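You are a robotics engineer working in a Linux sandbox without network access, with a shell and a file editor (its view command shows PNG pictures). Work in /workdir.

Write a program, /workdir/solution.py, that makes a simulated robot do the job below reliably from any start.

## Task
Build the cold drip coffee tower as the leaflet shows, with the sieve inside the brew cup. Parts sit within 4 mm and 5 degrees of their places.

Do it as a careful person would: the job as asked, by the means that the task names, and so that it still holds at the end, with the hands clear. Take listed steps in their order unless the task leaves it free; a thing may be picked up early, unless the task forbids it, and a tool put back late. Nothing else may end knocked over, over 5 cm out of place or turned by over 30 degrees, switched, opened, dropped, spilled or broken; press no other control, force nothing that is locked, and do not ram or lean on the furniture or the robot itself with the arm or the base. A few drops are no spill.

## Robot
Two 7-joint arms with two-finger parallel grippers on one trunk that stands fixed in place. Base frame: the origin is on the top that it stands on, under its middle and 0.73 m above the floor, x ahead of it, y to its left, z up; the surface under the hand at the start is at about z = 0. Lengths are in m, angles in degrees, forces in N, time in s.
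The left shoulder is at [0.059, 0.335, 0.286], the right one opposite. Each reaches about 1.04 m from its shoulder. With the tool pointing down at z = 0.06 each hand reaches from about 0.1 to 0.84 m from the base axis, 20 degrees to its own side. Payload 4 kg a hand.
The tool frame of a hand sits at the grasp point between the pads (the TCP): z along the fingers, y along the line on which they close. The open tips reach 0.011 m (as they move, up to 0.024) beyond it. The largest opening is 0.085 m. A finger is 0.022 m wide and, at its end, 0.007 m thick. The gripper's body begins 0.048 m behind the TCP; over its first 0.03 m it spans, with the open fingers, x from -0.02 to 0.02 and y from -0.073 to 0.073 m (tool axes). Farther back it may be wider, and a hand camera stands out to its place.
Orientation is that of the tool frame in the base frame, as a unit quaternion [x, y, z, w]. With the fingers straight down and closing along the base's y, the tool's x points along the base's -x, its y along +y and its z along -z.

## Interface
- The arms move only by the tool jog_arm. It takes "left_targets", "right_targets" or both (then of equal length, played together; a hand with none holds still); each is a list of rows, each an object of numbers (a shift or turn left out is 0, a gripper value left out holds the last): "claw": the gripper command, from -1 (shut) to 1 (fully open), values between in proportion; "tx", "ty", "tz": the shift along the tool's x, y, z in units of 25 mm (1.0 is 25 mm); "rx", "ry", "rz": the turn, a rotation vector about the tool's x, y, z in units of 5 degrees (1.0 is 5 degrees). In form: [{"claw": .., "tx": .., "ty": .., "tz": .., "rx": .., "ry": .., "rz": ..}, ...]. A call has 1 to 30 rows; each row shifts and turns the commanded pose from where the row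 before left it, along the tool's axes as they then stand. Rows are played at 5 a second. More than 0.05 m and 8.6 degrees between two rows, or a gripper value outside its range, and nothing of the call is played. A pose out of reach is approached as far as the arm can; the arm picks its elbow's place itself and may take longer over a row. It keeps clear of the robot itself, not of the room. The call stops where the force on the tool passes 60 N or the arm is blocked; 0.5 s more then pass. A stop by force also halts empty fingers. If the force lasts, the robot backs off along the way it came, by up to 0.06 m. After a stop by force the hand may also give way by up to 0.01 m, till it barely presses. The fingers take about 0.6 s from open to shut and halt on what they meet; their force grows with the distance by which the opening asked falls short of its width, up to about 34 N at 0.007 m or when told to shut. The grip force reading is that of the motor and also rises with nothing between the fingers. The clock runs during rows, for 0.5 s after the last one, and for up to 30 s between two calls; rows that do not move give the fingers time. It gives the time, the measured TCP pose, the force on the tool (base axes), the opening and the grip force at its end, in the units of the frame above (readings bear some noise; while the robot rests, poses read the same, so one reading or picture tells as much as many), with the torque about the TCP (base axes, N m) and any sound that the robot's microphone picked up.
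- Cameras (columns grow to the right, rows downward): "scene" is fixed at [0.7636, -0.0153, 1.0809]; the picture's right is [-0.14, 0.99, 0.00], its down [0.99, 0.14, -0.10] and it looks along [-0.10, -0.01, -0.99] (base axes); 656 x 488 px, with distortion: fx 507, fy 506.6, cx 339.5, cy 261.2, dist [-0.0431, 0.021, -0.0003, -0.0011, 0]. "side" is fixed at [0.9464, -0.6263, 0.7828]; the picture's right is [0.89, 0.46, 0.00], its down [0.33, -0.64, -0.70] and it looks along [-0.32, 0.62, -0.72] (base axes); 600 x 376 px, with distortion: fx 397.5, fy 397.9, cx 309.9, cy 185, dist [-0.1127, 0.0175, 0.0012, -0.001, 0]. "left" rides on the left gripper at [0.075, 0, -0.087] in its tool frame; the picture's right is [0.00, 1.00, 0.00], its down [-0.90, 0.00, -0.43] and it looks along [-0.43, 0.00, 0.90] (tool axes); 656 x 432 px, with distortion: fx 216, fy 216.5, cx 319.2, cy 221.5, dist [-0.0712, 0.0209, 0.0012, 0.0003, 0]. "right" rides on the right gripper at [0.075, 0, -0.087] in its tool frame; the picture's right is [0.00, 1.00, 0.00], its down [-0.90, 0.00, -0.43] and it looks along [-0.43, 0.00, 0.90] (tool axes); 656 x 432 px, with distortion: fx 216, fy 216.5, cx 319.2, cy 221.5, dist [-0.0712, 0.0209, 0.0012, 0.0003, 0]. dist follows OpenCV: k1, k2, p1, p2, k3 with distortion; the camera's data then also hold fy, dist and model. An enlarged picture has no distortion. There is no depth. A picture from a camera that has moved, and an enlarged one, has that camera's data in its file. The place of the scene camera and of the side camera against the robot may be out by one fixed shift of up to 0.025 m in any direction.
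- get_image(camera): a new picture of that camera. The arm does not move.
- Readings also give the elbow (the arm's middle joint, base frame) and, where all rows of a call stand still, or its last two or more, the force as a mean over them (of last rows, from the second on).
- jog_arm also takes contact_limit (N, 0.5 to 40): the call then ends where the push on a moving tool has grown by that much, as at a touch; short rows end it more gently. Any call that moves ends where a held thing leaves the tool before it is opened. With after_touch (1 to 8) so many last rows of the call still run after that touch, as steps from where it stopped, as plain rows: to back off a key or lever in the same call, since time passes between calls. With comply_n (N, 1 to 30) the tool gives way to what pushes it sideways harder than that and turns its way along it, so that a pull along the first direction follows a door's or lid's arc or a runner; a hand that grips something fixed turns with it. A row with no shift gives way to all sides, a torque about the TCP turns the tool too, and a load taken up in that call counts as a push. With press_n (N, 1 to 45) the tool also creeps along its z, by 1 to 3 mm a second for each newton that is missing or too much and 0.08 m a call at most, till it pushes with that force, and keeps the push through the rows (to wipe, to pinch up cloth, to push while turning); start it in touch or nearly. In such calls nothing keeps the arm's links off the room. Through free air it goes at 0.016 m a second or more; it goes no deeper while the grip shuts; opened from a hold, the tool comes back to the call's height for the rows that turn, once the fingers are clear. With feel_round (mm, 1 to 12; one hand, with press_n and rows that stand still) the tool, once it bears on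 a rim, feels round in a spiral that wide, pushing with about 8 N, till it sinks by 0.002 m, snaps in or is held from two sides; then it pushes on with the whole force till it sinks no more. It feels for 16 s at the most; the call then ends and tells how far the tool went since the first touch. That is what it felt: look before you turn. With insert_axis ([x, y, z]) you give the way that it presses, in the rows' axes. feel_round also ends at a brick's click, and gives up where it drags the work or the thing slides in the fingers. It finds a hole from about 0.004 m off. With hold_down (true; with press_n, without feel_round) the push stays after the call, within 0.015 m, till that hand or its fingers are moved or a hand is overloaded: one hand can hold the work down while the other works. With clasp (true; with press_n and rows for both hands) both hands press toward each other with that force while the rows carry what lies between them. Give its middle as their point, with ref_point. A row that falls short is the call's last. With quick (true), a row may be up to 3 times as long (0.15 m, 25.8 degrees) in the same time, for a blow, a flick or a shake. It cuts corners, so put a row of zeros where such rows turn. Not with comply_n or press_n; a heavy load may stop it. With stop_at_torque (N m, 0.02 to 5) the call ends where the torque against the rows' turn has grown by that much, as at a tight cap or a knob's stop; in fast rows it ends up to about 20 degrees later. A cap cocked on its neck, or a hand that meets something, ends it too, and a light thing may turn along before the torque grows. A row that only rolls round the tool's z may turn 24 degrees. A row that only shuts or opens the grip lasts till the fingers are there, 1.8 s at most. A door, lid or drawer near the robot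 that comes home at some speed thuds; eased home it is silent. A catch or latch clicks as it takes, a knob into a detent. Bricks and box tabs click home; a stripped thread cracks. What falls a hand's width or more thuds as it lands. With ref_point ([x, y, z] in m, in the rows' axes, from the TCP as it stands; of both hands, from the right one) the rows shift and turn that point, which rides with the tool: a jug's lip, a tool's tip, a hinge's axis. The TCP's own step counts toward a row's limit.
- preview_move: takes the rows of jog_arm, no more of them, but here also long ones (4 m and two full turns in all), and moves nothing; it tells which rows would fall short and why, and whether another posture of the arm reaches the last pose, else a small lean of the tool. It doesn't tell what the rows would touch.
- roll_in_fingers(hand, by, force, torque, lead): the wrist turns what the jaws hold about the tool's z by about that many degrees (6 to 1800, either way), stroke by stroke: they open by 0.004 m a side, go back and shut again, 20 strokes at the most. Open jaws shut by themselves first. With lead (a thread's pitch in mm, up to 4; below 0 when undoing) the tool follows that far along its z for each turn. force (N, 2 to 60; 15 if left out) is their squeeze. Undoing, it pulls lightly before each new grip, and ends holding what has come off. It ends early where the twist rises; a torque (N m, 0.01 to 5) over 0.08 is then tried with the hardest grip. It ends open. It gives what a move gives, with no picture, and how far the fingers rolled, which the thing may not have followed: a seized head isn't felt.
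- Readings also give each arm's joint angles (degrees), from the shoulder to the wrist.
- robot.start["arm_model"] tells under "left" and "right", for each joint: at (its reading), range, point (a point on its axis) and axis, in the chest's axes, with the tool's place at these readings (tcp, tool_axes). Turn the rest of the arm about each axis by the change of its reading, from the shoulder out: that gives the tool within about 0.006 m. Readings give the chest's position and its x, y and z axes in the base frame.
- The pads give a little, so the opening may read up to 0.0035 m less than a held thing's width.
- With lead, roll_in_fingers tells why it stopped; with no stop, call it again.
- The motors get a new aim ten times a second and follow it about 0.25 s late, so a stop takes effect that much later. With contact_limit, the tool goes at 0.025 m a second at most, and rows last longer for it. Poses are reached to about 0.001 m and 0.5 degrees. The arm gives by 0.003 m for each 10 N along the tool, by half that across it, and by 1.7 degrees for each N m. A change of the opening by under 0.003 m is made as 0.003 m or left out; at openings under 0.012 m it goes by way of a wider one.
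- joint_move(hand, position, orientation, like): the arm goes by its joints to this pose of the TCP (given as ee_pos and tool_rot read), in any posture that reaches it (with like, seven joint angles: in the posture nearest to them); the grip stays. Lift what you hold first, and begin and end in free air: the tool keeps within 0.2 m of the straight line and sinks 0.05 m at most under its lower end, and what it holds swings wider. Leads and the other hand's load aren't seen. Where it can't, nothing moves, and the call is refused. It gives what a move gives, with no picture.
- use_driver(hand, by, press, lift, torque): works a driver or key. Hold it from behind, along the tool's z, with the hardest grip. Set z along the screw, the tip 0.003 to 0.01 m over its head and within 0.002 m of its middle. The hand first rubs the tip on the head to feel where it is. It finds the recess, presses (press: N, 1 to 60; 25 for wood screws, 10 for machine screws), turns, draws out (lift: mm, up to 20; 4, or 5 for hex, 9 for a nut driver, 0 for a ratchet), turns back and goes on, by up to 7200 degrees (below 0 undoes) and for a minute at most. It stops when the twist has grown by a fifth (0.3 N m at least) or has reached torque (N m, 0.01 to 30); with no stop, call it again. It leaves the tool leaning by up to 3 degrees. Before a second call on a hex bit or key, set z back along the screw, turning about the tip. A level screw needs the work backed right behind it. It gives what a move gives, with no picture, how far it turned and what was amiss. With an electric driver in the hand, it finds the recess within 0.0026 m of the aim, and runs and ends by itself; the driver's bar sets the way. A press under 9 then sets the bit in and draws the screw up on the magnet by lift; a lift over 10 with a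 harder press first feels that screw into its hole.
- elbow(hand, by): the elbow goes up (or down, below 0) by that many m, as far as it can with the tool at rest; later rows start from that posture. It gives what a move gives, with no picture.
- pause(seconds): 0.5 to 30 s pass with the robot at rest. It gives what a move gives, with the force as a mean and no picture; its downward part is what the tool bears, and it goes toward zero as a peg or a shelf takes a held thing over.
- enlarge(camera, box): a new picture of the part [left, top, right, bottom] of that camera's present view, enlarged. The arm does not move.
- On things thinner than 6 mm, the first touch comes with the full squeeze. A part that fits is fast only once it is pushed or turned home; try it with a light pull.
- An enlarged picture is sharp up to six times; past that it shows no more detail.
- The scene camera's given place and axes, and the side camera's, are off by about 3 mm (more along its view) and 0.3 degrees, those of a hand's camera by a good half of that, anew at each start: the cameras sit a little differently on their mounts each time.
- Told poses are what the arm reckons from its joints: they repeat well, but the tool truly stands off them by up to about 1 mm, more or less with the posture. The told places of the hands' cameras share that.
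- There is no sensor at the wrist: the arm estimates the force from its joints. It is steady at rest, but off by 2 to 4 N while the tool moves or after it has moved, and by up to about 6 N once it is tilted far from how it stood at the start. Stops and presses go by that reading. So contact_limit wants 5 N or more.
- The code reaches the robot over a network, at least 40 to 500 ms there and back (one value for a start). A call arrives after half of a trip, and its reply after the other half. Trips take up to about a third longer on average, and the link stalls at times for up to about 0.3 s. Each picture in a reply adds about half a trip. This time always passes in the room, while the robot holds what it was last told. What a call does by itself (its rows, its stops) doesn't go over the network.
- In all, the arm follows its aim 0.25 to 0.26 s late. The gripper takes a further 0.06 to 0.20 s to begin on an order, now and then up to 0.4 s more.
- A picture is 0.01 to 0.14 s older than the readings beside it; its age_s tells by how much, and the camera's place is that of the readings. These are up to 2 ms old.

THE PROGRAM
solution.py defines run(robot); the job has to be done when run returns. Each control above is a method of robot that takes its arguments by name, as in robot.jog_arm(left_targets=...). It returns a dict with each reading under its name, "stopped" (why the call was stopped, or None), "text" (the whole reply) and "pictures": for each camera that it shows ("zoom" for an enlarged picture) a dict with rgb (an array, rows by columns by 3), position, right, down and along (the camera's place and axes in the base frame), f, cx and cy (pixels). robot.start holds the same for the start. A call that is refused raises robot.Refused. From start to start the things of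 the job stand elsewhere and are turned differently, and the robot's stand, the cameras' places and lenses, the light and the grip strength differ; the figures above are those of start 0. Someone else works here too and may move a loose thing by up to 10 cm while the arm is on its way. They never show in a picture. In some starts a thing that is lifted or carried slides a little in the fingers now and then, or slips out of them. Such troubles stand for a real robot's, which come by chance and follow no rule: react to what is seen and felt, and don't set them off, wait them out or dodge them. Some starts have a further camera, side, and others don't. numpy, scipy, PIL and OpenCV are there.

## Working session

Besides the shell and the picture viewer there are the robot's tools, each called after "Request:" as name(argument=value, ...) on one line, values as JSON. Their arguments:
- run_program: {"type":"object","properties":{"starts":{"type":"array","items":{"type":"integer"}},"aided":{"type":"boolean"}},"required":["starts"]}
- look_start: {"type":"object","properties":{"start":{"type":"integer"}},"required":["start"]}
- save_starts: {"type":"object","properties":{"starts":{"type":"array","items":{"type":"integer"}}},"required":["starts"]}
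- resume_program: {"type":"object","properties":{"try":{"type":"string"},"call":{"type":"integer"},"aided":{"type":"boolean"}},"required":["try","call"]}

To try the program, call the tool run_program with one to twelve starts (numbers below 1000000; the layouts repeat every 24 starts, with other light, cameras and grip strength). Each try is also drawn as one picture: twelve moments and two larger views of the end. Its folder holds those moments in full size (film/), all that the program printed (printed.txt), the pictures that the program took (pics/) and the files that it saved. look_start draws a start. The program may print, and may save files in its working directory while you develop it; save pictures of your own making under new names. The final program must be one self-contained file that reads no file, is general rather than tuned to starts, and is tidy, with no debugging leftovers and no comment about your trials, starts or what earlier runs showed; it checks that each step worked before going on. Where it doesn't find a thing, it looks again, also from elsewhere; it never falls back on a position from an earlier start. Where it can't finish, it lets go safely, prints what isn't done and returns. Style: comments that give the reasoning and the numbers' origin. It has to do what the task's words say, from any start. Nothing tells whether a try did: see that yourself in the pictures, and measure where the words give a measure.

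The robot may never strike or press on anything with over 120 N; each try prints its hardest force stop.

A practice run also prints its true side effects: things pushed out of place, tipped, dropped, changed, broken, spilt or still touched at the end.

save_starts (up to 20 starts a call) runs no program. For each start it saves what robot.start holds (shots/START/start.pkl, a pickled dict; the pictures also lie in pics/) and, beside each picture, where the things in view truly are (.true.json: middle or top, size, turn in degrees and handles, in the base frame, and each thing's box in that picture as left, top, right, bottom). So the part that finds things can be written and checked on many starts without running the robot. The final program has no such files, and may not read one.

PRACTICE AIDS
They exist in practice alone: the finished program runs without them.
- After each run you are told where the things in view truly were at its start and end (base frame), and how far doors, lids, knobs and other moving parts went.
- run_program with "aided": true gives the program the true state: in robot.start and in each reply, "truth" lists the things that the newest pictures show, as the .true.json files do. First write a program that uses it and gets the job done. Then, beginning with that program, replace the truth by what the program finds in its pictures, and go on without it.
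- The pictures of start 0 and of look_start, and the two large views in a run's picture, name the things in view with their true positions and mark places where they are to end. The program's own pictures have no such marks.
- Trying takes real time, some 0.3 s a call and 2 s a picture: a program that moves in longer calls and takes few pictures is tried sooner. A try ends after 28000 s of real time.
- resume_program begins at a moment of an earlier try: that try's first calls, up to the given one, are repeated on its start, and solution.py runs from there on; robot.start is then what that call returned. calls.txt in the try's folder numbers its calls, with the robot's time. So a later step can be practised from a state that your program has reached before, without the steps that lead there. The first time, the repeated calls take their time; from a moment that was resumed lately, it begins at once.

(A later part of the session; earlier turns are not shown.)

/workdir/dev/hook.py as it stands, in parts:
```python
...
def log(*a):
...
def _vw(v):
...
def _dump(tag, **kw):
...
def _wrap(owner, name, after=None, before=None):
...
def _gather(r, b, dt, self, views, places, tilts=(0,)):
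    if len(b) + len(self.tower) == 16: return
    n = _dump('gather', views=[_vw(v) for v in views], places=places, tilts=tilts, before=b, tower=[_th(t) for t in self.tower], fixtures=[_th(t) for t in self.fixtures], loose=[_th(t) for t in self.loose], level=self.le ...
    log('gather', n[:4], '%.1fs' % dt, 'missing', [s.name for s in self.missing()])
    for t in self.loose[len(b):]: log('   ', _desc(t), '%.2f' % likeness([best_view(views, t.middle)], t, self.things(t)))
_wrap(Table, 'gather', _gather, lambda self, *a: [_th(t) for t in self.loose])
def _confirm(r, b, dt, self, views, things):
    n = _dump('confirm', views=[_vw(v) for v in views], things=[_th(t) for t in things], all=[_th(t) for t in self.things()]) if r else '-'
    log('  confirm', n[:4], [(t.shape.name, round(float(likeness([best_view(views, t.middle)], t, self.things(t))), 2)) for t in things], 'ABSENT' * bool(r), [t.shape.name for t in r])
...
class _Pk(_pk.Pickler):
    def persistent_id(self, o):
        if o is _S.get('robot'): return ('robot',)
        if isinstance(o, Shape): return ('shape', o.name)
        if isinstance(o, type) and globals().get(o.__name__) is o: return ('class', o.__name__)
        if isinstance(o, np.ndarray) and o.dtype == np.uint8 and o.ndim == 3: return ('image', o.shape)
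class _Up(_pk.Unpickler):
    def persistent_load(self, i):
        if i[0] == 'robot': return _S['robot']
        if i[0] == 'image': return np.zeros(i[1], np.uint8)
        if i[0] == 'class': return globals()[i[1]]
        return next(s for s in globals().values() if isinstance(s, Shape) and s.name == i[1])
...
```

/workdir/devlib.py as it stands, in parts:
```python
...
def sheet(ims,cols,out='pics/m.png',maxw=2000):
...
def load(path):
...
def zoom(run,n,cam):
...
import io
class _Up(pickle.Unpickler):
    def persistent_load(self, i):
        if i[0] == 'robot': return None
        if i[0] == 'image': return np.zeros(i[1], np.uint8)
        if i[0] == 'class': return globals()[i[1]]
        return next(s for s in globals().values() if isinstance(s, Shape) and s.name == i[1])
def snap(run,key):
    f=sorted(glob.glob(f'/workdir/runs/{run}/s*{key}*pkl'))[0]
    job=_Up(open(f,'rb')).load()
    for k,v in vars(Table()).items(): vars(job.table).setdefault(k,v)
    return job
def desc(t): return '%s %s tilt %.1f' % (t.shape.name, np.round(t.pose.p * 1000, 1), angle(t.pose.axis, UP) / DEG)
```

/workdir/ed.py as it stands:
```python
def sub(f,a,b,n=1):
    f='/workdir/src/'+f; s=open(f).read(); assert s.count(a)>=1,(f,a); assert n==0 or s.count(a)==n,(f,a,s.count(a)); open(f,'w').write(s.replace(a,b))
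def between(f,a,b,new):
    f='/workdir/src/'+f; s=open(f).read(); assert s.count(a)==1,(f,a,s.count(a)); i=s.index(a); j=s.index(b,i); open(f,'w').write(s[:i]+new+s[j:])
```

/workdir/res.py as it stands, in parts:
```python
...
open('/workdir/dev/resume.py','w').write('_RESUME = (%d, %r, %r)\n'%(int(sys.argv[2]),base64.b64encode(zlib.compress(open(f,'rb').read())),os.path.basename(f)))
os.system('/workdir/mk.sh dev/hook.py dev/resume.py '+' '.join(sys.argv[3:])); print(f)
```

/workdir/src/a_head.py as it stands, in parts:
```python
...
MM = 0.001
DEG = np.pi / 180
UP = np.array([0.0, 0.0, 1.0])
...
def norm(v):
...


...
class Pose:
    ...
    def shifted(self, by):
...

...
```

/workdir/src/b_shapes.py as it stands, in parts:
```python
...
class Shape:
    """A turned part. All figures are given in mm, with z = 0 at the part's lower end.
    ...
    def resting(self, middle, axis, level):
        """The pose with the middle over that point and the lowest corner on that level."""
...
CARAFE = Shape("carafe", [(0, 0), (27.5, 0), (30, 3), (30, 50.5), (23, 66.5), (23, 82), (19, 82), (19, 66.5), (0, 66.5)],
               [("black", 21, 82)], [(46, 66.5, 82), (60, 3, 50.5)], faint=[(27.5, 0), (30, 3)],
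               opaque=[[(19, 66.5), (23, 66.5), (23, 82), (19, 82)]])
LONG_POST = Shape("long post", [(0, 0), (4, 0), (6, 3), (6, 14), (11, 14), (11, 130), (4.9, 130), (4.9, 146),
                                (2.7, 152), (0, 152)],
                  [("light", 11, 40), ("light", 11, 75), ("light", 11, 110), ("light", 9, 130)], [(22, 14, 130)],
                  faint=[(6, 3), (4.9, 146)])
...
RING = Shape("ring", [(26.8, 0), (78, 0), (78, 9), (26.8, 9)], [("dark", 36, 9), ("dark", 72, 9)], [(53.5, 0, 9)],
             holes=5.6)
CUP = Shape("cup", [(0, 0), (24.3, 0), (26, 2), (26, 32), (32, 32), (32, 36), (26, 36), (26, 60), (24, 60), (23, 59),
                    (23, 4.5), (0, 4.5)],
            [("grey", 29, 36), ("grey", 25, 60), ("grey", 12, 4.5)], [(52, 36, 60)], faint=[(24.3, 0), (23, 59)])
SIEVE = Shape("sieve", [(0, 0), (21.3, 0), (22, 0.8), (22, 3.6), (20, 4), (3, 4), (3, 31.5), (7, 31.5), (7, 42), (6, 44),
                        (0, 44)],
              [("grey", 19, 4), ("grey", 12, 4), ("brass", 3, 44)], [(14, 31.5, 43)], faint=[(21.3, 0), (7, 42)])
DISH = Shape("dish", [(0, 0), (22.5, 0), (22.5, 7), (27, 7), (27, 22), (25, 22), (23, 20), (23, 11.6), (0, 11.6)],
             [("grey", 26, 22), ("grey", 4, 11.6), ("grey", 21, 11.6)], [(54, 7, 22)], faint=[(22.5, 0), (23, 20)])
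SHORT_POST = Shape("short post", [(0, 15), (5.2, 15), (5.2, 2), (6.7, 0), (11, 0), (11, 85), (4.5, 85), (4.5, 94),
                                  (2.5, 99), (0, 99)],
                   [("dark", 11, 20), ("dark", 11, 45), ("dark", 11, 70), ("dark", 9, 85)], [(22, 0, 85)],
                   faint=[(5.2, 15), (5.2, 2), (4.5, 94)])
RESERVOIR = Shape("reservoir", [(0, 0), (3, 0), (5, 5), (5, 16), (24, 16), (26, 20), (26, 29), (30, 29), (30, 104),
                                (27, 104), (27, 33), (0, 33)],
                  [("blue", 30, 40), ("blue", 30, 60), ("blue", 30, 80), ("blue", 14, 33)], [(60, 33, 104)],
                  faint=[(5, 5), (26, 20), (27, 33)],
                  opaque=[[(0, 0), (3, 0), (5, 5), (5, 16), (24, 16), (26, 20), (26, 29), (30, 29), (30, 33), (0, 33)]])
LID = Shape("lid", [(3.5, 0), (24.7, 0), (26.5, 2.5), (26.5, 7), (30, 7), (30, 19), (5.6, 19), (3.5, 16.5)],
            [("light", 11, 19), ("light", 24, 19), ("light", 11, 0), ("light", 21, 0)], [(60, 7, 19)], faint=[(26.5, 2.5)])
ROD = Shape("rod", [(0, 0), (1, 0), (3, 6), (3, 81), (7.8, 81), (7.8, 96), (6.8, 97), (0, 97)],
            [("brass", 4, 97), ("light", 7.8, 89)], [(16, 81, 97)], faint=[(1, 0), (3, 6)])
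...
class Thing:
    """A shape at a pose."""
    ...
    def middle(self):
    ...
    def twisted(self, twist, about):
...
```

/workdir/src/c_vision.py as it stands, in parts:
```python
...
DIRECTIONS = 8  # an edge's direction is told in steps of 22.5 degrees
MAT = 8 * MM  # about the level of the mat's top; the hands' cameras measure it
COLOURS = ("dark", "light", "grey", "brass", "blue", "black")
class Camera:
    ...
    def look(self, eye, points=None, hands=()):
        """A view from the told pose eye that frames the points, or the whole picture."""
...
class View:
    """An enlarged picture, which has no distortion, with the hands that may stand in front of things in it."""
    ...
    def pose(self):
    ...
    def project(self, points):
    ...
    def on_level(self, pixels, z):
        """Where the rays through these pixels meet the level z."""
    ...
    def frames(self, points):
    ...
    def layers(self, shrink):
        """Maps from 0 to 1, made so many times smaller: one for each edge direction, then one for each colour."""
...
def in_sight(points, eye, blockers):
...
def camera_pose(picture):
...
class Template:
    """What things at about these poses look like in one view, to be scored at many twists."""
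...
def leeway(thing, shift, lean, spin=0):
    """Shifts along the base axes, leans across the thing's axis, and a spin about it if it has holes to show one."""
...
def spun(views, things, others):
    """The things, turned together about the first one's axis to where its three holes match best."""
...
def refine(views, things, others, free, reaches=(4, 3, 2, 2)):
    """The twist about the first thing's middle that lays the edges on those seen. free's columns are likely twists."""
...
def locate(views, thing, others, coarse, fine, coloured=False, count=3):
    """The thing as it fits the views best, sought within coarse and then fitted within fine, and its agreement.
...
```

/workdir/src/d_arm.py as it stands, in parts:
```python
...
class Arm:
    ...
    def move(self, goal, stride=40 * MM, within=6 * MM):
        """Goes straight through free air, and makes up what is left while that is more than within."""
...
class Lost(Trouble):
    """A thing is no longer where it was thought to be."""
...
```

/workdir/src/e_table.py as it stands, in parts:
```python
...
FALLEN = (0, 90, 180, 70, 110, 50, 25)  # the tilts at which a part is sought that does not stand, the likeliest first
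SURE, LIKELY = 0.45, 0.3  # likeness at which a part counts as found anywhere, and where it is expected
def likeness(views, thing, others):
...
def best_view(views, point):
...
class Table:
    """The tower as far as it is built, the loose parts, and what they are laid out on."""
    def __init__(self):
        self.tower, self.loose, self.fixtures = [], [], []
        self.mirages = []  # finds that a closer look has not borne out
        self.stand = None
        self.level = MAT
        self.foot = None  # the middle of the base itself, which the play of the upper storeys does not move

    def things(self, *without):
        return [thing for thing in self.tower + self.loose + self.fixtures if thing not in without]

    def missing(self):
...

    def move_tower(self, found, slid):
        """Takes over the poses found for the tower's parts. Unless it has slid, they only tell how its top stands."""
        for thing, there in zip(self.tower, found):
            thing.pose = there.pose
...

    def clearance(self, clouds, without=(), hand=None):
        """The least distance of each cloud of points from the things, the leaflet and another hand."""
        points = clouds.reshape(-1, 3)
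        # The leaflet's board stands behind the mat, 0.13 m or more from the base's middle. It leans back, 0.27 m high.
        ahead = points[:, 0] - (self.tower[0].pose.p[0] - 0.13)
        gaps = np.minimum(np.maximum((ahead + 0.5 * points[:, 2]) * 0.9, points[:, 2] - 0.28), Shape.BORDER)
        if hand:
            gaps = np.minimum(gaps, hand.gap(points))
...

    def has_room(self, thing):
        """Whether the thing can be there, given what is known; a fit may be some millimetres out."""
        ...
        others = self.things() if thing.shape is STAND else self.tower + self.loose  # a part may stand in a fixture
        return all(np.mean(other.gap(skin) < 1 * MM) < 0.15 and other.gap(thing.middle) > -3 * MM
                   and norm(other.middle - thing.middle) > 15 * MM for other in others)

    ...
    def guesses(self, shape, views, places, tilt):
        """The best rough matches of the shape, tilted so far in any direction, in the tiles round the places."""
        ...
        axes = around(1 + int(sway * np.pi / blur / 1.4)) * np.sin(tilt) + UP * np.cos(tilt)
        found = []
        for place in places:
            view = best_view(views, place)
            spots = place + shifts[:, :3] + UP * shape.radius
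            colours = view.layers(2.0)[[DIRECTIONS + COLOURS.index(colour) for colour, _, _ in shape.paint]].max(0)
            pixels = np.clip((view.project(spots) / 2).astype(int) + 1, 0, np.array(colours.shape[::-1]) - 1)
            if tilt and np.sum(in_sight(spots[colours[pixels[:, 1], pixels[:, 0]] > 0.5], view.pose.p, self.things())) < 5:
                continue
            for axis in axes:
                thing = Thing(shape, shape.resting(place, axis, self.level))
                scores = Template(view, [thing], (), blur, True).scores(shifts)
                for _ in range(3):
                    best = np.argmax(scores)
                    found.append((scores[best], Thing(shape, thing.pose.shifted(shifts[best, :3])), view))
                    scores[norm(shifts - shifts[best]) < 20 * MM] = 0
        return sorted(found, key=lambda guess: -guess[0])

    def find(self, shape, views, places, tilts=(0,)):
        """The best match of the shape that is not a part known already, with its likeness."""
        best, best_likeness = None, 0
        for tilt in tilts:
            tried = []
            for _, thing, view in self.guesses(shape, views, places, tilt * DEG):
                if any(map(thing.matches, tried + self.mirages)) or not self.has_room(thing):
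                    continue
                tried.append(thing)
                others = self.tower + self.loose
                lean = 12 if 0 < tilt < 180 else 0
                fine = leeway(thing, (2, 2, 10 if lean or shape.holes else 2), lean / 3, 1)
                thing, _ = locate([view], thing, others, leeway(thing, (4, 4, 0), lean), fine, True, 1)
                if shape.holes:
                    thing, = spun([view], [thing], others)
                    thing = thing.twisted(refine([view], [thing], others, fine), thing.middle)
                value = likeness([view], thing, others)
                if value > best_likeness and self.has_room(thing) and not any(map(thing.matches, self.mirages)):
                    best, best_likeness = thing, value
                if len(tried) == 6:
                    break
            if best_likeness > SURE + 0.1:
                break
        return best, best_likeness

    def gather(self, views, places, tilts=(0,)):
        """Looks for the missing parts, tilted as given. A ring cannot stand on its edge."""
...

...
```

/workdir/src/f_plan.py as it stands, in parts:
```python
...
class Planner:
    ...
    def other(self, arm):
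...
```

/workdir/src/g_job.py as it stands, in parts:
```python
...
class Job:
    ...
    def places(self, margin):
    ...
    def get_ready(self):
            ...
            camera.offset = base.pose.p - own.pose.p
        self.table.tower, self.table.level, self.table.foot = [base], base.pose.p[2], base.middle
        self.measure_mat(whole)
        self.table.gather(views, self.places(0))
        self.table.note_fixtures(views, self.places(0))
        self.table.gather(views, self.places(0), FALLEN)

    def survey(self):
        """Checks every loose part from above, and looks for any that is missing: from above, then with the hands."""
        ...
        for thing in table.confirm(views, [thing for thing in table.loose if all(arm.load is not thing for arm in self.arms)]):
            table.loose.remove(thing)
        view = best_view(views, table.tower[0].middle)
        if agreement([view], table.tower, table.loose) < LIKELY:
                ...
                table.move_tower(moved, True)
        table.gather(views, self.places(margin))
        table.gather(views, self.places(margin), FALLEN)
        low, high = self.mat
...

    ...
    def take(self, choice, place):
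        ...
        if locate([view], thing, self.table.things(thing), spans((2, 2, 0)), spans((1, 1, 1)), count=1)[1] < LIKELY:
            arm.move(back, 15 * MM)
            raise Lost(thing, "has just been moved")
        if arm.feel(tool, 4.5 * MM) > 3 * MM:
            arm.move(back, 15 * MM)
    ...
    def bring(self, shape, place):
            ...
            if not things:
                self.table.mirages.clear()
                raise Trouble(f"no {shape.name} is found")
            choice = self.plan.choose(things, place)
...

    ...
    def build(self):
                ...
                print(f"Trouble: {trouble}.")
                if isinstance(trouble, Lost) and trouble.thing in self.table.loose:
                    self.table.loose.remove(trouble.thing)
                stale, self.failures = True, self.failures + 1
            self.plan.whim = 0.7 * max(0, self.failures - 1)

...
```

```bash
cd /workdir; sed -n '18,75p' runs/017_start0/log.txt | cut -c1-190; echo ...; grep -A14 'lid slipped' runs/017_start0/log.txt | cut -c1-190; echo ...;  grep -B7 -A7 'insert False' runs/017_start0/log.txt | cut -c1-190
```

```text
  72.1     rod [705.2  25.8   6.3] tilt 0.0 0.70
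  72.1 stand stand [480.6 140.5  11. ] tilt 0.0
  72.1 gather d002 2.6s missing []
  72.1     reservoir [526.9 119.   33.5] tilt 81.8 0.64
  72.1 SNAP s0033_ready.pkl
  72.1 CHOOSE ('right', 'reservoir [526.9 119.   33.5] tilt 81.8', 'tilt 75', array([-3.88,  0.  , 94.54]), 'slack', 0.008, 'cost 5.95') 3.3s
  94.9   grip right 76.0 -> 76.3 0.1
 101.3   locate d003 reservoir [526.  118.3  32. ] tilt 81.6 moved [-0.68 -0.31 -1.34] 0.5deg agr [0.61 0.46] shifts [0. 0. 0.] [0. 0. 0.] 0.8s
 101.3   locate d004 reservoir [525.6 118.4  31.9] tilt 80.8 moved [-0.64 -0.05  0.63] 0.9deg agr [0.74 0.52] shifts [0. 0. 0.] [0. 0. 0.] 0.5s
 101.3   confirm - [('dish', 0.56), ('lid', 0.74), ('rod', 0.16)]  []
 107.6   locate d005 reservoir [525.4 118.5  32.6] tilt 80.8 moved [-0.22  0.07  0.71] 0.0deg agr [0.56] shifts [0. 0. 0.] 0.1s
 110.6   feel right left 0.8 F [0.3 0.1 0.8] j [ 23  69 -36  44  29  75  97] 
 115.3   grip right 0.0 -> 60.1 33.5
 120.3 TROUBLE the reservoir slipped out of the fingers
 120.3 SNAP s0050_survey.pkl
 120.3       TRUTH white drip dish [624. 117.  19.] tilt 0
 120.3       TRUTH blue water reservoir [562.  98.  43.] tilt 74
 124.8   confirm - [('ring', 0.86), ('ring', 0.78), ('carafe', 0.64), ('cup', 0.83), ('dish', 0.65), ('lid', 0.85), ('sieve', 0.71), ('long post', 0.83), ('long post', 0.79), ('long post', 0
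 124.8 gather d006 1.1s missing ['reservoir']
 124.8 gather d007 2.8s missing []
 124.8     reservoir [540.  141.5  27.9] tilt 74.4 0.65
 124.8 CHOOSE ('right', 'reservoir [540.  141.5  27.9] tilt 74.4', 'tilt 30', array([ 2.01,  0.  , 89.48]), 'slack', 0.008, 'cost 1.16') 0.3s
 133.6   grip right 76.0 -> 76.3 0.0
 140.7   locate d008 reservoir [540.6 143.1  26.7] tilt 73.5 moved [-0.29  1.47 -0.44] 1.3deg agr [0.62 0.81] shifts [0. 0. 0.] [0. 0. 0.] 0.6s
 140.7   locate d009 reservoir [540.5 143.2  26.6] tilt 73.5 moved [-0.02  0.01 -0.02] 0.0deg agr [0.62 0.82] shifts [0. 0. 0.] [0. 0. 0.] 0.4s
 140.7   confirm - [('dish', 0.72), ('lid', 0.28), ('short post', 0.53), ('rod', 0.53)]  []
 147.0   locate d010 reservoir [540.5 143.2  27. ] tilt 73.5 moved [-0.09  0.06  0.31] 0.0deg agr [0.89] shifts [0. 0. 0.] 0.1s
 150.3   feel right left 0.4 F [ 0.7 -0.6 -2.2] j [ 13  68 -14  55 -33  68 -65] 
 153.8   grip right 0.0 -> 60.1 33.9
 167.2   grip left 85.0 -> 85.3 0.1
 167.2   locate d011 reservoir [481.3 137.9  57.1] tilt 1.4 moved [ 0.17 -1.41  0.14] 1.3deg agr [0.74 0.61] shifts [0. 0. 0.] [0. 0. 0.] 0.7s
 170.2   locate d012 reservoir [480.7 140.7  34.2] tilt 0.1 moved [-0.2   0.11  0.23] 0.7deg agr [0.79 0.61] shifts [0. 0. 0.] [0. 0. 0.] 0.6s
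 174.7   feel right left 0.8 F [-0.3 -0.3 -2. ] j [ 12  58 -45  78  12  42  61] 
 174.7   locate d013 reservoir [480.  140.1  12.6] tilt 0.4 moved [-0.21 -0.32  0.01] 0.5deg agr [0.78 0.65] shifts [0. 0. 0.] [0. 0. 0.] 0.4s
 174.7   insert True miss 1.1
 177.1   grip right 68.1 -> 68.4 0.0
 181.6   locate d014 reservoir [480.2 140.4   9.3] tilt 0.3 moved [-0.19  0.18 -2.61] 0.3deg agr [0.83 0.66] shifts [0. 0. 0.] [0. 0. 0.] 0.6s
 181.6 SNAP s0089_survey.pkl
 190.0   confirm - [('ring', 0.85), ('ring', 0.79), ('carafe', 0.62), ('cup', 0.83), ('dish', 0.68), ('lid', 0.85), ('sieve', 0.7), ('long post', 0.83), ('long post', 0.79), ('long post', 0.
 190.0 CHOOSE ('right', 'carafe [ 497.9 -218.9    9.3] tilt 0.0', 'tilt 0', array([ 0.  ,  0.  , 85.77]), 'slack', 0.008, 'cost 0.05') 0.6s
 194.8   grip right 62.0 -> 62.3 0.1
 199.7   locate d015 carafe [ 498.3 -217.2    8.2] tilt 0.3 moved [ 0.28  1.86 -1.1 ] 0.3deg agr [0.85 0.86] shifts [0. 0. 0.] [0. 0. 0.] 0.5s
 199.7   confirm - [('ring', 0.46), ('cup', 0.62), ('sieve', 0.66)]  []
 203.2   locate d016 carafe [ 498.1 -216.8    7.7] tilt 0.3 moved [-0.17  0.37 -0.45] 0.0deg agr [0.9] shifts [0. 0. 0.] 0.1s
 206.5   feel right left 0.8 F [ 1.  -1.  -0.3] j [ -3  38 -26 102  23  46  -5] 
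 211.1   grip right 0.0 -> 45.4 33.6
 222.1   grip left 85.0 -> 85.3 0.0
 222.1   locate d017 carafe [549.  -24.8  61.8] tilt 0.6 moved [-1.03  0.02 -0.31] 0.6deg agr [0.8  0.64] shifts [-0.11 -0.05 -0.29] [ 0.34  0.61 -0.97] 0.5s
 225.5   locate d018 carafe [549.8 -24.5  38.4] tilt 0.3 moved [-0.51  0.56 -0.31] 0.3deg agr [0.82 0.67] shifts [-0.07  0.01 -0.32] [ 0.32  0.65 -1.14] 0.6s
 229.3   feel right left 0.7 F [0.9 0.8 1.3] j [ 17  50 -30  73  26  64  -4] 
 229.3   locate d019 carafe [549.3 -25.4  28. ] tilt 0.1 moved [-0.47  0.87  0.52] 0.7deg agr [0.77 0.54] shifts [-0.02 -0.01 -0.18] [ 0.32  1.1  -0.28] 0.4s
 229.3   insert True miss 1.0
 231.4   grip right 53.4 -> 53.3 0.0
 236.0   locate d020 carafe [549.2 -26.3  27.5] tilt 0.0 moved [-0.53 -0.65  0.21] 0.0deg agr [0.85 0.74] shifts [-0.03  0.03 -0.22] [ 0.33  0.29 -1.05] 0.5s
 236.0 PLACED carafe [549.2 -26.2  27.3] tilt 0.0 off [-0.53 -0.65] cpu 15 real 282
 236.0 SNAP s0127_step1.pkl
 236.0 CHOOSE ('right', 'long post [ 696.1 -339.1    6.5] tilt 0.0', 'tilt 0', array([  0.  ,   0.  , 124.24]), 'slack', 0.008, 'cost 0.25') 0.5s
 241.2     move left [0.42 0.52 0.34] err 2.4 mm 0.36 deg j [-24  13   5  86  -1  81  60] pred [ 0 81 58] strain 0.00
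...
 977.1 TROUBLE the lid slipped out of the fingers
 977.1 SNAP s0609_survey.pkl
 980.7   confirm - [('rod', 0.63)]  []
 980.7 gather d098 1.1s missing []
 980.7     lid [718.5 131.    7.8] tilt 0.0 0.85
 980.7 CHOOSE ('left', 'lid [718.5 131.    7.8] tilt 0.0', 'tilt 22', array([ 1.51,  0.  , 30.23]), 'slack', 0.008, 'cost 3.39') 1.7s
 985.9   grip left 76.0 -> 76.3 0.1
 991.3   locate d099 lid [716.9 129.8   8. ] tilt 0.3 moved [-1.6  -1.26  0.23] 0.3deg agr [0.81 0.86] shifts [0. 0. 0.] [0. 0. 0.] 0.4s
 991.3   confirm - [('rod', 0.44)]  []
 994.4   locate d100 lid [716.8 129.8   8.6] tilt 0.3 moved [-0.11  0.02  0.57] 0.0deg agr [0.97] shifts [0. 0. 0.] 0.1s
 997.6   feel left left 0.6 F [-0.7  1.3  1.8] j [ -2  60 -23  69   4  39  49] 
1002.1   grip left 0.0 -> 58.0 33.7
1017.3   grip right 85.0 -> 85.3 0.1
1017.3   locate d101 lid [550.1 -27.5 352.8] tilt 0.6 moved [ 0.07 -0.2   0.75] 0.5deg agr [0.85 0.87] shifts [-0.05  0.09  0.86] [-0.17 -0.21  1.14] 0.4s
1021.4   locate d102 lid [549.9 -27.1 327.5] tilt 0.2 moved [ 0.   -0.13 -0.12] 0.4deg agr [0.88 0.81] shifts [-0.01  0.09  0.03] [-0.22 -0.34  1.2 ] 0.3s
...
 481.7   feel right left 0.9 F [ 1.4 -0.4 -0.7] j [  2  49 -23  82  23  53  -2] 
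 484.4   grip right 0.0 -> 51.8 33.7
 497.7   grip left 85.0 -> 85.3 0.0
 497.7   locate d047 cup [548.6 -25.5 184. ] tilt 0.6 moved [-0.49  0.52  0.99] 0.5deg agr [0.8  0.75] shifts [-0.11 -0.13  0.49] [0.   0.73 0.06] 0.4s
 502.1   locate d048 cup [550.  -25.7 158.4] tilt 0.1 moved [-0.52  0.44 -0.02] 0.4deg agr [0.79 0.72] shifts [-0.35 -0.17  0.68] [0.13 1.01 0.04] 0.4s
 508.5   feel right left 28.0 F [-0.6 -0.2  0.5] j [ 18  44 -29  66  21  75   0] stopped in row 8 (right hand): the force on the tool changed by as much as was asked; the commanded pose now 
 508.5   locate d049 cup [551.1 -24.4 148.1] tilt 0.9 moved [-0.11  0.56 -0.19] 0.6deg agr [0.78 0.72] shifts [-0.26 -0.1   0.35] [ 0.27  0.72 -0.24] 0.3s
 508.5   insert False miss 28.3
 511.8   locate d050 cup [550.1 -24.7 167.3] tilt 0.5 moved [-0.61  0.35  0.  ] 0.4deg agr [0.78 0.7 ] shifts [-0.11 -0.12  0.4 ] [-0.04  0.76  0.08] 0.4s
 516.8   locate d051 cup [550.1 -26.1 158.5] tilt 0.2 moved [-0.56  0.46  0.19] 0.4deg agr [0.79 0.74] shifts [-0.24 -0.13  0.51] [0.06 0.95 0.03] 0.4s
 525.9   feel right left 0.4 F [-1.1 -0.3 -0.1] j [ 18  45 -28  68  21  72   0] stopped in row 19 (right hand): the force on the tool changed by as much as was asked; the commanded pose now 
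 525.9   locate d052 cup [551.2 -25.5 120.6] tilt 0.6 moved [0.41 1.11 0.2 ] 0.1deg agr [0.71 0.72] shifts [-0.19 -0.11  0.47] [ 0.27  0.83 -0.15] 0.3s
 525.9   insert True miss 1.3
 529.7   grip right 59.8 -> 60.1 0.1
 534.3   locate d053 cup [549.4 -26.5 120.4] tilt 0.3 moved [-0.61 -0.56  0.07] 0.3deg agr [0.78 0.74] shifts [-0.21 -0.05  0.63] [ 0.22  0.64 -0.04] 0.3s
```

```bash
cd /workdir; cat > t17.py <<'E'
import json,glob,numpy as np
for n in range(24):
    L=None;B=None
    for f in glob.glob(f'shots/{n}/pics/*.true.json')+glob.glob(f'shots/{n+24}/pics/*.true.json'):
        for t in json.load(open(f))['things']:
            if 'leaflet' in t['name']: L=t
            if 'base' in t['name']: B=t
            if 'mat' in t['name']: M=t
    print(n,B and B['centre'][:2],L and (L['centre'],L['size'],L['yaw']), M['centre'],M['size'])
E
python t17.py
```

```text
Traceback (most recent call last):
  File "/workdir/t17.py", line 9, in <module>
    print(n,B and B['centre'][:2],L and (L['centre'],L['size'],L['yaw']), M['centre'],M['size'])
                                                                          ^
NameError: name 'M' is not defined
```

```bash
cd /workdir; sed -i "s/L=None;B=None/L=B=M=None/; s/M\['centre'\],M\['size'\])/M and (M['centre'],M['size']))/" t17.py; python t17.py
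```

```text
0 [0.55, -0.025] None None
1 None ([0.233, -0.049, 0.133], [0.42, 0.193, 0.265], 98.0) None
2 None ([0.254, -0.243, 0.133], [0.42, 0.193, 0.265], 87.0) None
3 None ([0.234, -0.182, 0.133], [0.42, 0.193, 0.265], 93.0) None
4 [0.55, 0.075] None None
5 None ([0.24, -0.052, 0.133], [0.42, 0.193, 0.265], 90.0) None
6 [0.55, -0.025] ([0.27, -0.13, 0.133], [0.42, 0.193, 0.265], 92.0) None
7 None ([0.216, -0.059, 0.133], [0.42, 0.193, 0.265], 90.0) None
8 [0.55, -0.025] ([0.278, -0.172, 0.133], [0.42, 0.193, 0.265], 95.0) None
9 None ([0.268, -0.199, 0.133], [0.42, 0.193, 0.265], 97.0) None
10 None ([0.257, -0.199, 0.133], [0.42, 0.193, 0.265], 84.0) None
11 [0.55, 0.075] None None
12 None ([0.238, -0.259, 0.133], [0.42, 0.193, 0.265], 90.0) None
13 [0.55, 0.075] None None
14 None ([0.212, -0.07, 0.133], [0.42, 0.193, 0.265], 89.0) None
15 None ([0.269, -0.137, 0.133], [0.42, 0.193, 0.265], 93.0) None
16 [0.55, -0.025] ([0.283, -0.223, 0.133], [0.42, 0.193, 0.265], 84.0) None
17 None ([0.258, -0.224, 0.133], [0.42, 0.193, 0.265], 93.0) None
18 None ([0.275, -0.211, 0.133], [0.42, 0.193, 0.265], 88.0) None
19 [0.55, -0.025] ([0.275, -0.228, 0.133], [0.42, 0.193, 0.265], 89.0) None
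20 None ([0.294, -0.061, 0.133], [0.42, 0.193, 0.265], 89.0) None
21 [0.55, -0.025] None None
22 None ([0.268, -0.211, 0.133], [0.42, 0.193, 0.265], 83.0) None
23 [0.55, -0.025] None None
```

```bash
cd /workdir; cat > e1.py <<'E'
from ed import *
sub('e_table.py','''        points = clouds.reshape(-1, 3)
        # The leaflet's board stands behind the mat, 0.13 m or more from the base's middle. It leans back, 0.27 m high.
        ahead = points[:, 0] - (self.tower[0].pose.p[0] - 0.13)
        gaps = np.minimum(np.maximum((ahead + 0.5 * points[:, 2]) * 0.9, points[:, 2] - 0.28), Shape.BORDER)
''','''        points = clouds.reshape(-1, 3)
        gaps = np.minimum(self.off_leaflet(points), Shape.BORDER)
''')
sub('e_table.py','''    def clearance(self, clouds''','''    def off_leaflet(self, points):
        """The leaflet's board stands behind the mat, 0.13 m or more from the base's middle. It leans back, 0.27 m high."""
        return np.maximum((points[..., 0] - self.back + 0.5 * points[..., 2]) * 0.9, points[..., 2] - 0.28)

    def clearance(self, clouds''')
sub('e_table.py','''        self.level = MAT
''','''        self.level = MAT
        self.back = 0.0  # the x behind which the leaflet may stand
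''')
sub('e_table.py','''        return all(np.mean(other.gap''','''        if self.off_leaflet(thing.middle) < 0:  # which is full of pictures of the parts
            return False
        return all(np.mean(other.gap''')
sub('g_job.py','''        self.table.tower, self.table.level, self.table.foot = [base], base.pose.p[2], base.middle
''','''        self.table.begin(base)
''')
sub('e_table.py','''    def things(self, *without):''','''    def begin(self, base):
        self.tower, self.foot = [base], base.middle
        # The leaflet's board stands behind the mat, 0.13 m or more from the base's middle.
        self.back, self.level = base.pose.p[0] - 0.13, base.pose.p[2]

    def things(self, *without):''')
sub('e_table.py','''"""The leaflet's board stands behind the mat, 0.13 m or more from the base's middle. It leans back, 0.27 m high."""''','''"""The distance from the leaflet's board, which leans back and is 0.27 m high."""''')
E
python e1.py; sed -i 's/    for k,v in vars(Table()).items(): vars(job.table).setdefault(k,v)/    vars(job.table).setdefault("back",0.42)\n&/' devlib.py
cat > t18.py <<'E'
from devlib import *
for path in sys.argv[1:]:
    d=load('runs/'+path); T=Table(); T.begin(d['tower'][0]); T.tower=d['tower']; T.loose=d['loose']; T.fixtures=d['fixtures']
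    print(path,len(T.tower),len(T.loose))
    for s in (RING,RESERVOIR,CARAFE,CUP,DISH,LID,SIEVE,LONG_POST,SHORT_POST,ROD):
        t0=time.time(); th_,v=T.find(s,d['views'],d['places'],[t for t in FALLEN if t<=25 or not s.holes])
        real=[round(float(likeness([best_view(d['views'],t.middle)],t,T.things(t))),2) for t in T.loose if t.shape is s]
        print('   %.2f'%v,th_ and desc(th_),'real',real,'%.0fs'%(time.time()-t0),flush=True)
E
(python t18.py 017_start0/d007 > /tmp/a.txt &  python t18.py 017_start10/d069 > /tmp/b.txt; wait); cat /tmp/a.txt /tmp/b.txt
```

```text
017_start0/d007 1 15
   0.76 ring [529.3 300.    7.9] tilt 0.0 real [0.86, 0.78] 4s
   0.52 reservoir [519.6  47.6  34.9] tilt 93.4 real [0.65] 16s
   0.60 carafe [701.1 280.7  22.9] tilt 89.4 real [0.64] 20s
   0.61 cup [749.5 -57.6  27.9] tilt 89.0 real [0.83] 21s
   0.70 dish [ 773.8 -223.6   12.7] tilt 88.4 real [0.65] 14s
   0.80 lid [ 800.2 -239.3   36.3] tilt 91.0 real [0.85] 30s
   0.57 sieve [ 784.  -131.1   59. ] tilt 91.4 real [0.71] 24s
   0.56 long post [ 707.6 -359.1    7.1] tilt 0.0 real [0.83, 0.79, 0.78] 2s
   0.57 short post [781.8 367.7  23.3] tilt 89.1 real [0.82, 0.79, 0.78] 99s
   0.61 rod [ 712.3 -241.     6.7] tilt 0.0 real [0.62] 2s
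017_start10/d069 11 5
   0.79 ring [530.6 289.8  45.4] tilt 3.7 real [0.86] 23s
   0.50 reservoir [533.8 147.1  29.8] tilt 74.3 real [0.68] 18s
   0.71 carafe [709.  212.4  32.4] tilt 83.3 real [] 31s
   0.61 cup [747.6 356.   35. ] tilt 88.1 real [] 19s
   0.72 dish [ 773.7 -169.5   31.7] tilt 87.2 real [] 12s
   0.67 lid [ 697.8 -303.7   45.4] tilt 90.1 real [0.85] 31s
   0.59 sieve [ 783.5 -215.    49.6] tilt 92.8 real [] 15s
   0.56 long post [ 769.3 -288.    27.9] tilt 76.7 real [] 98s
   0.47 short post [610.1  38.1  21.8] tilt 50.0 real [0.8] 29s
   0.57 rod [ 720.4 -350.2   24. ] tilt 100.3 real [0.68] 10s
```

```bash
cd /workdir; cat > e1.py <<'E'
from ed import *
sub('e_table.py','''        self.mirages = []  # finds that a closer look has not borne out
''','''        self.mirages = []  # finds that a closer look has not borne out
        self.lost = {}  # for a shape, where a part of it was last seen
        self.first_view, self.first_parts = None, []  # the scene as it was laid out
        self.changes = None  # which of its pixels may now show a lost part
''')
sub('e_table.py','''    def move_tower(self''','''    def lose(self, thing):
        if thing in self.loose:
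            self.loose.remove(thing)
            self.lost[thing.shape] = thing.middle

    def note_changes(self, view):
        """A lost part can only be where the scene looks different than at first, or where it stood itself."""
        # In the blurred root of the brightness the grain stays under 0.02, and the glass of the carafe makes 0.04.
        difference = np.abs(cv2.GaussianBlur(view.tone - self.first_view.tone, (0, 0), 0.8)).max(2)
        self.changes = (difference > 0.03).astype(np.uint8)
        for part in self.first_parts:
            if part.shape in self.missing() and not any(map(part.matches, self.loose)):
                cv2.fillConvexPoly(self.changes, cv2.convexHull(view.project(part.skin).astype(np.int32)), 1)

    def credit(self, thing, shifts=np.zeros((1, 3))):
        """How far a find at each of the shifts is to be believed, from 0 to 1: wood's edges look much like parts."""
        # A part is moved by 0.1 m at most, and one that falls seldom rolls much farther.
        away = norm((thing.middle + shifts - self.lost.get(thing.shape, thing.middle + shifts))[:, :2])
        credit = np.interp(away, (0.15, 0.3), (1, 0.7))
        if self.changes is not None:
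            skin = thing.skin
            pixels = self.first_view.project(shifts[:, None] + skin[::len(skin) // 24]).round().astype(int)
            column, row = np.moveaxis(np.clip(pixels, 0, self.first_view.size - 1), -1, 0)
            credit *= np.interp(self.changes[row, column].mean(1), (0.2, 0.7), (0.3, 1))
        return credit

    def move_tower(self''')
between('e_table.py','        found = []\n        for place in places:','    def gather','''        found = []
        for place in places:
            view = best_view(views, place)
            spots = place + shifts[:, :3] + UP * shape.radius
            colours = view.layers(2.0)[[DIRECTIONS + COLOURS.index(colour) for colour, _, _ in shape.paint]].max(0)
            pixels = np.clip((view.project(spots) / 2).astype(int) + 1, 0, np.array(colours.shape[::-1]) - 1)
            if tilt and np.sum(in_sight(spots[colours[pixels[:, 1], pixels[:, 0]] > 0.5], view.pose.p, self.things())) < 5:
                continue
            for axis in axes:
                thing = Thing(shape, shape.resting(place, axis, self.level))
                credit = self.credit(thing, shifts[:, :3])
                near, credit = shifts[credit > LIKELY], credit[credit > LIKELY]
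                if len(near) == 0:
                    continue
                scores = Template(view, [thing], (), blur, True).scores(near) * credit
                for _ in range(3):
                    best = np.argmax(scores)
                    found.append((scores[best], Thing(shape, thing.pose.shifted(near[best, :3])), view))
                    scores[norm(near - near[best]) < 20 * MM] = 0
        return sorted(found, key=lambda guess: -guess[0])

    def find(self, shape, views, places, tilts=(0,)):
        """The best match of the shape that is not a part known already, with its likeness."""
        best, best_likeness = None, 0
        for tilt in tilts:
            tried = []
            for _, thing, view in self.guesses(shape, views, places, tilt * DEG):
                if any(map(thing.matches, tried)) or not self.has_room(thing):
                    continue
                tried.append(thing)
                others = self.tower + self.loose
                lean = 12 if 0 < tilt < 180 else 0
                fine = leeway(thing, (2, 2, 10 if lean or shape.holes else 2), lean / 3, 1)
                thing, _ = locate([view], thing, others, leeway(thing, (4, 4, 0), lean), fine, True, 1)
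                if shape.holes:
                    thing, = spun([view], [thing], others)
                    thing = thing.twisted(refine([view], [thing], others, fine), thing.middle)
                value = likeness([view], thing, others) * self.credit(thing)[0] * 0.7 ** sum(map(thing.matches, self.mirages))
                if value > best_likeness and self.has_room(thing):
                    best, best_likeness = thing, value
                if len(tried) == 6:
                    break
            if best_likeness > SURE + 0.15:
                break
        return best, best_likeness

''')
sub('g_job.py','''        self.table.gather(views, self.places(0), FALLEN)
''','''        self.table.gather(views, self.places(0), FALLEN)
        self.table.first_view, self.table.first_parts = whole, [Thing(part.shape, part.pose) for part in self.table.loose]
''')
sub('g_job.py','''            table.loose.remove(thing)
        view = best_view''','''            table.lose(thing)
        view = best_view''')
sub('g_job.py','''        table.gather(views, self.places(margin))
''','''        # Should the first look itself have erred, the part is where nothing has changed; so every fourth search is a free one.
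        table.changes = None
        if table.missing() and self.failures % 4:
            table.note_changes(self.scene.look(camera_pose(self.scene.lens)))
        table.gather(views, self.places(margin))
''')
sub('g_job.py','''                if isinstance(trouble, Lost) and trouble.thing in self.table.loose:
                    self.table.loose.remove(trouble.thing)
''','''                if isinstance(trouble, Lost):
                    self.table.lose(trouble.thing)
''')
sub('g_job.py','''                self.table.mirages.clear()
''','')
sub('g_job.py','''            arm.move(back, 15 * MM)
            raise Lost(thing, "was not between the fingers")''','''            arm.move(back, 15 * MM)
            self.table.mirages.append(thing)
            raise Lost(thing, "was not between the fingers")''')
E
python e1.py; head -12 runs/017_start10/calls.txt | cut -c1-150; ls runs/017_start10/pics | head -8
cat > t18.py <<'E'
from devlib import *
def whole_from(first,views):
    rgb=first.rgb.copy(); h,w=rgb.shape[:2]
    P=first.on_level(np.argwhere(np.ones((h,w)))[:,::-1].astype(float),0.01)
    for v in views:
        q=v.project(P).reshape(h,w,2).astype(np.float32); s=v.f/first.f
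        im=cv2.remap(cv2.GaussianBlur(v.rgb,(0,0),0.45*s),q[...,0],q[...,1],cv2.INTER_LINEAR); m=v.frames(P).reshape(h,w); rgb[m]=im[m]
    n=View.__new__(View); vars(n).update(vars(first)); n.rgb=rgb; n.tone=cv2.GaussianBlur(np.sqrt(rgb+0.01),(0,0),0.8); return n
run,dump=sys.argv[1].split('/')
d=load('runs/'+sys.argv[1]); T=Table(); T.begin(d['tower'][0]); T.tower=d['tower']; T.loose=d['loose']; T.fixtures=d['fixtures']
n0=int(sorted(glob.glob(f'runs/{run}/pics/*_zoom.png'))[0].split('/')[-1][:3])
T.first_view=zoom(run,n0,d['views'][0].camera); T.first_parts=snap(run,'ready').table.loose
now=whole_from(T.first_view,d['views']); T.note_changes(now)
df=np.abs(cv2.GaussianBlur(now.tone-T.first_view.tone,(0,0),0.8)).max(2)
sheet([(now.rgb*255).astype(np.uint8),np.dstack([np.clip(df*2550,0,255).astype(np.uint8)]*2+[T.changes*255])],2,f'pics/ch_{run}.png')
for t in T.loose: print(desc(t),T.credit(t))
for s in (RING,RESERVOIR,CARAFE,CUP,DISH,LID,SIEVE,LONG_POST,SHORT_POST,ROD):
    T.lost[s]=[p for p in T.first_parts if p.shape is s][0].middle
    t0=time.time(); th_,v=T.find(s,d['views'],d['places'],[t for t in FALLEN if t<=25 or not s.holes])
    print('   %.2f'%v,th_ and desc(th_),'%.0fs'%(time.time()-t0),flush=True)
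E
(python t18.py 017_start0/d007 > /tmp/a.txt &  python t18.py 017_start10/d069 > /tmp/b.txt; wait); cat /tmp/a.txt /tmp/b.txt
```

```text
1 1.1 s jog_arm
2 6.5 s jog_arm
3 7.6 s jog_arm
4 12.9 s jog_arm
5 13.2 s enlarge
6 13.6 s enlarge
7 13.9 s enlarge
8 14.3 s enlarge
9 14.6 s enlarge
10 23.6 s jog_arm
11 25.5 s jog_arm
12 25.7 s enlarge
000_left.json
000_left.png
000_right.json
000_right.png
000_scene.json
000_scene.png
000_side.json
000_side.pngTraceback (most recent call last):
Traceback (most recent call last):
  File "/workdir/t18.py", line 12, in <module>
    T.first_view=zoom(run,n0,d['views'][0].camera); T.first_parts=snap(run,'ready').table.loose
                                                                  ~~~~^^^^^^^^^^^^^
  File "/workdir/devlib.py", line 89, in snap
    job=_Up(open(f,'rb')).load()
AttributeError: Can't get attribute 'Refused' on <module '__main__' from '/workdir/t18.py'>
  File "/workdir/t18.py", line 12, in <module>
    T.first_view=zoom(run,n0,d['views'][0].camera); T.first_parts=snap(run,'ready').table.loose
                                                                  ~~~~^^^^^^^^^^^^^
  File "/workdir/devlib.py", line 89, in snap
    job=_Up(open(f,'rb')).load()
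AttributeError: Can't get attribute 'Refused' on <module '__main__' from '/workdir/t18.py'>
```

View /workdir/pics/ch_017_start10.png

```text
The path /workdir/pics/ch_017_start10.png does not exist. Please provide a valid path.
```

```bash
cd /workdir; python - <<'E'
s=open('devlib.py').read()
s=s.replace("class _Up(pickle.Unpickler):\n","class _Up(pickle.Unpickler):\n    def find_class(self,m,n): return Trouble if n=='Refused' else super().find_class(m,n)\n")
s=s.replace("        if i[0] == 'robot': return None\n","        if i[0] == 'robot': return None\n        if i[0] == 'refused': return Trouble\n        if i[0] == 'zip': return np.frombuffer(__import__('zlib').decompress(i[1]),np.uint8).reshape(i[2])/np.float32(255)\n")
open('devlib.py','w').write(s)
s=open('dev/hook.py').read()
s=s.replace("        if isinstance(o, Shape): return","        if o is _S['robot'].Refused: return ('refused',)\n        if isinstance(o, np.ndarray) and o.dtype == np.float32 and o.ndim == 3: return ('zip', _zl.compress((np.clip(o, 0, 1) * 255 + 0.5).astype(np.uint8).tobytes()), o.shape)\n        if isinstance(o, Shape): return")
s=s.replace("        if i[0] == 'image'","        if i[0] == 'refused': return _S['robot'].Refused\n        if i[0] == 'zip': return np.frombuffer(_zl.decompress(i[1]), np.uint8).reshape(i[2]) / np.float32(255)\n        if i[0] == 'image'")
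s=s.replace("def _confirm(","_wrap(Table, 'note_changes', lambda r, b, dt, self, v: log('changes', _dump('changes', views=[_vw(v), _vw(self.first_view)], changes=self.changes)[:4]))\ndef _confirm(")
s=s.replace("'%.2f' % likeness([best_view(views, t.middle)], t, self.things(t)))","'%.2f' % likeness([best_view(views, t.middle)], t, self.things(t)), 'credit', self.credit(t))")
open('dev/hook.py','w').write(s)
E
(python t18.py 017_start0/d007 > /tmp/a.txt &  python t18.py 017_start10/d069 > /tmp/b.txt; wait); cat /tmp/a.txt /tmp/b.txt
```

```text
ring [526.7 294.7  23.5] tilt 0.0 [0.3]
ring [ 526.4 -345.5   27.3] tilt 0.0 [0.3]
carafe [ 497.9 -218.8    9.3] tilt 0.0 [0.3]
cup [ 591.  -191.4   10.8] tilt 0.0 [0.3]
dish [624.5 118.1   7.2] tilt 0.0 [0.468]
lid [720.6 133.9   8.4] tilt 0.0 [0.3]
sieve [ 676.1 -220.1    8.3] tilt 0.0 [0.3]
long post [ 696.1 -339.     6.5] tilt 0.0 [0.3969]
long post [ 696.2 -399.2    6.4] tilt 0.0 [0.3]
long post [ 696.1 -278.3    6.5] tilt 0.0 [0.3431]
short post [696.9 226.2   7.9] tilt 0.0 [0.3117]
short post [696.8 286.5   7.8] tilt 0.0 [0.4283]
short post [696.8 346.9   7.8] tilt 0.0 [0.3]
rod [704.5  25.4   6.3] tilt 0.0 [0.3]
reservoir [540.  141.5  27.9] tilt 74.4 [1.]
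   0.23 ring [532.8 288.5  45.8] tilt 4.4 14s
   0.47 reservoir [544.2  38.8  35.2] tilt 89.1 11s
   0.40 carafe [650.2 128.2  26.9] tilt 89.5 36s
   0.43 cup [633.2 100.8  35.6] tilt 90.1 25s
   0.63 dish [609.4 113.3  27.7] tilt 92.2 5s
   0.38 lid [503.9 136.9  47.4] tilt 108.6 27s
   0.49 sieve [ 677.2 -216.7   29. ] tilt 19.6 24s
   0.33 long post [ 712.3 -287.     4.7] tilt 24.8 74s
   0.39 short post [593.6 125.    4.3] tilt 71.0 45s
   0.52 rod [593.7 140.5  12.9] tilt 74.2 59s
ring [526.  294.8  27.2] tilt 0.0 [0.3]
reservoir [479.1 140.6   9.6] tilt 0.0 [0.3]
lid [677.7 155.6   9.3] tilt 0.0 [0.524]
rod [703.6  25.6   7.8] tilt 0.0 [0.4508]
short post [661.  275.   29.9] tilt 95.1 [1.]
   0.24 ring [532.3 287.9  52.6] tilt 6.1 18s
   0.25 reservoir [521.8 166.   24. ] tilt 64.8 14s
   0.61 carafe [ 526.7 -312.6   35.5] tilt 70.2 21s
   0.38 cup [ 749.2 -183.9   26.2] tilt 87.6 29s
   0.60 dish [419.7  53.   34.4] tilt 105.7 20s
   0.55 lid [ 505.6 -375.7   34.7] tilt 70.8 39s
   0.57 sieve [782.5 -63.5  60.2] tilt 93.1 29s
   0.59 long post [ 705.7 -401.1   33.8] tilt 94.0 129s
   0.61 short post [646.2 223.   28. ] tilt 24.7 60s
   0.46 rod [714.1  37.1 105.3] tilt 180.0 58s
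```

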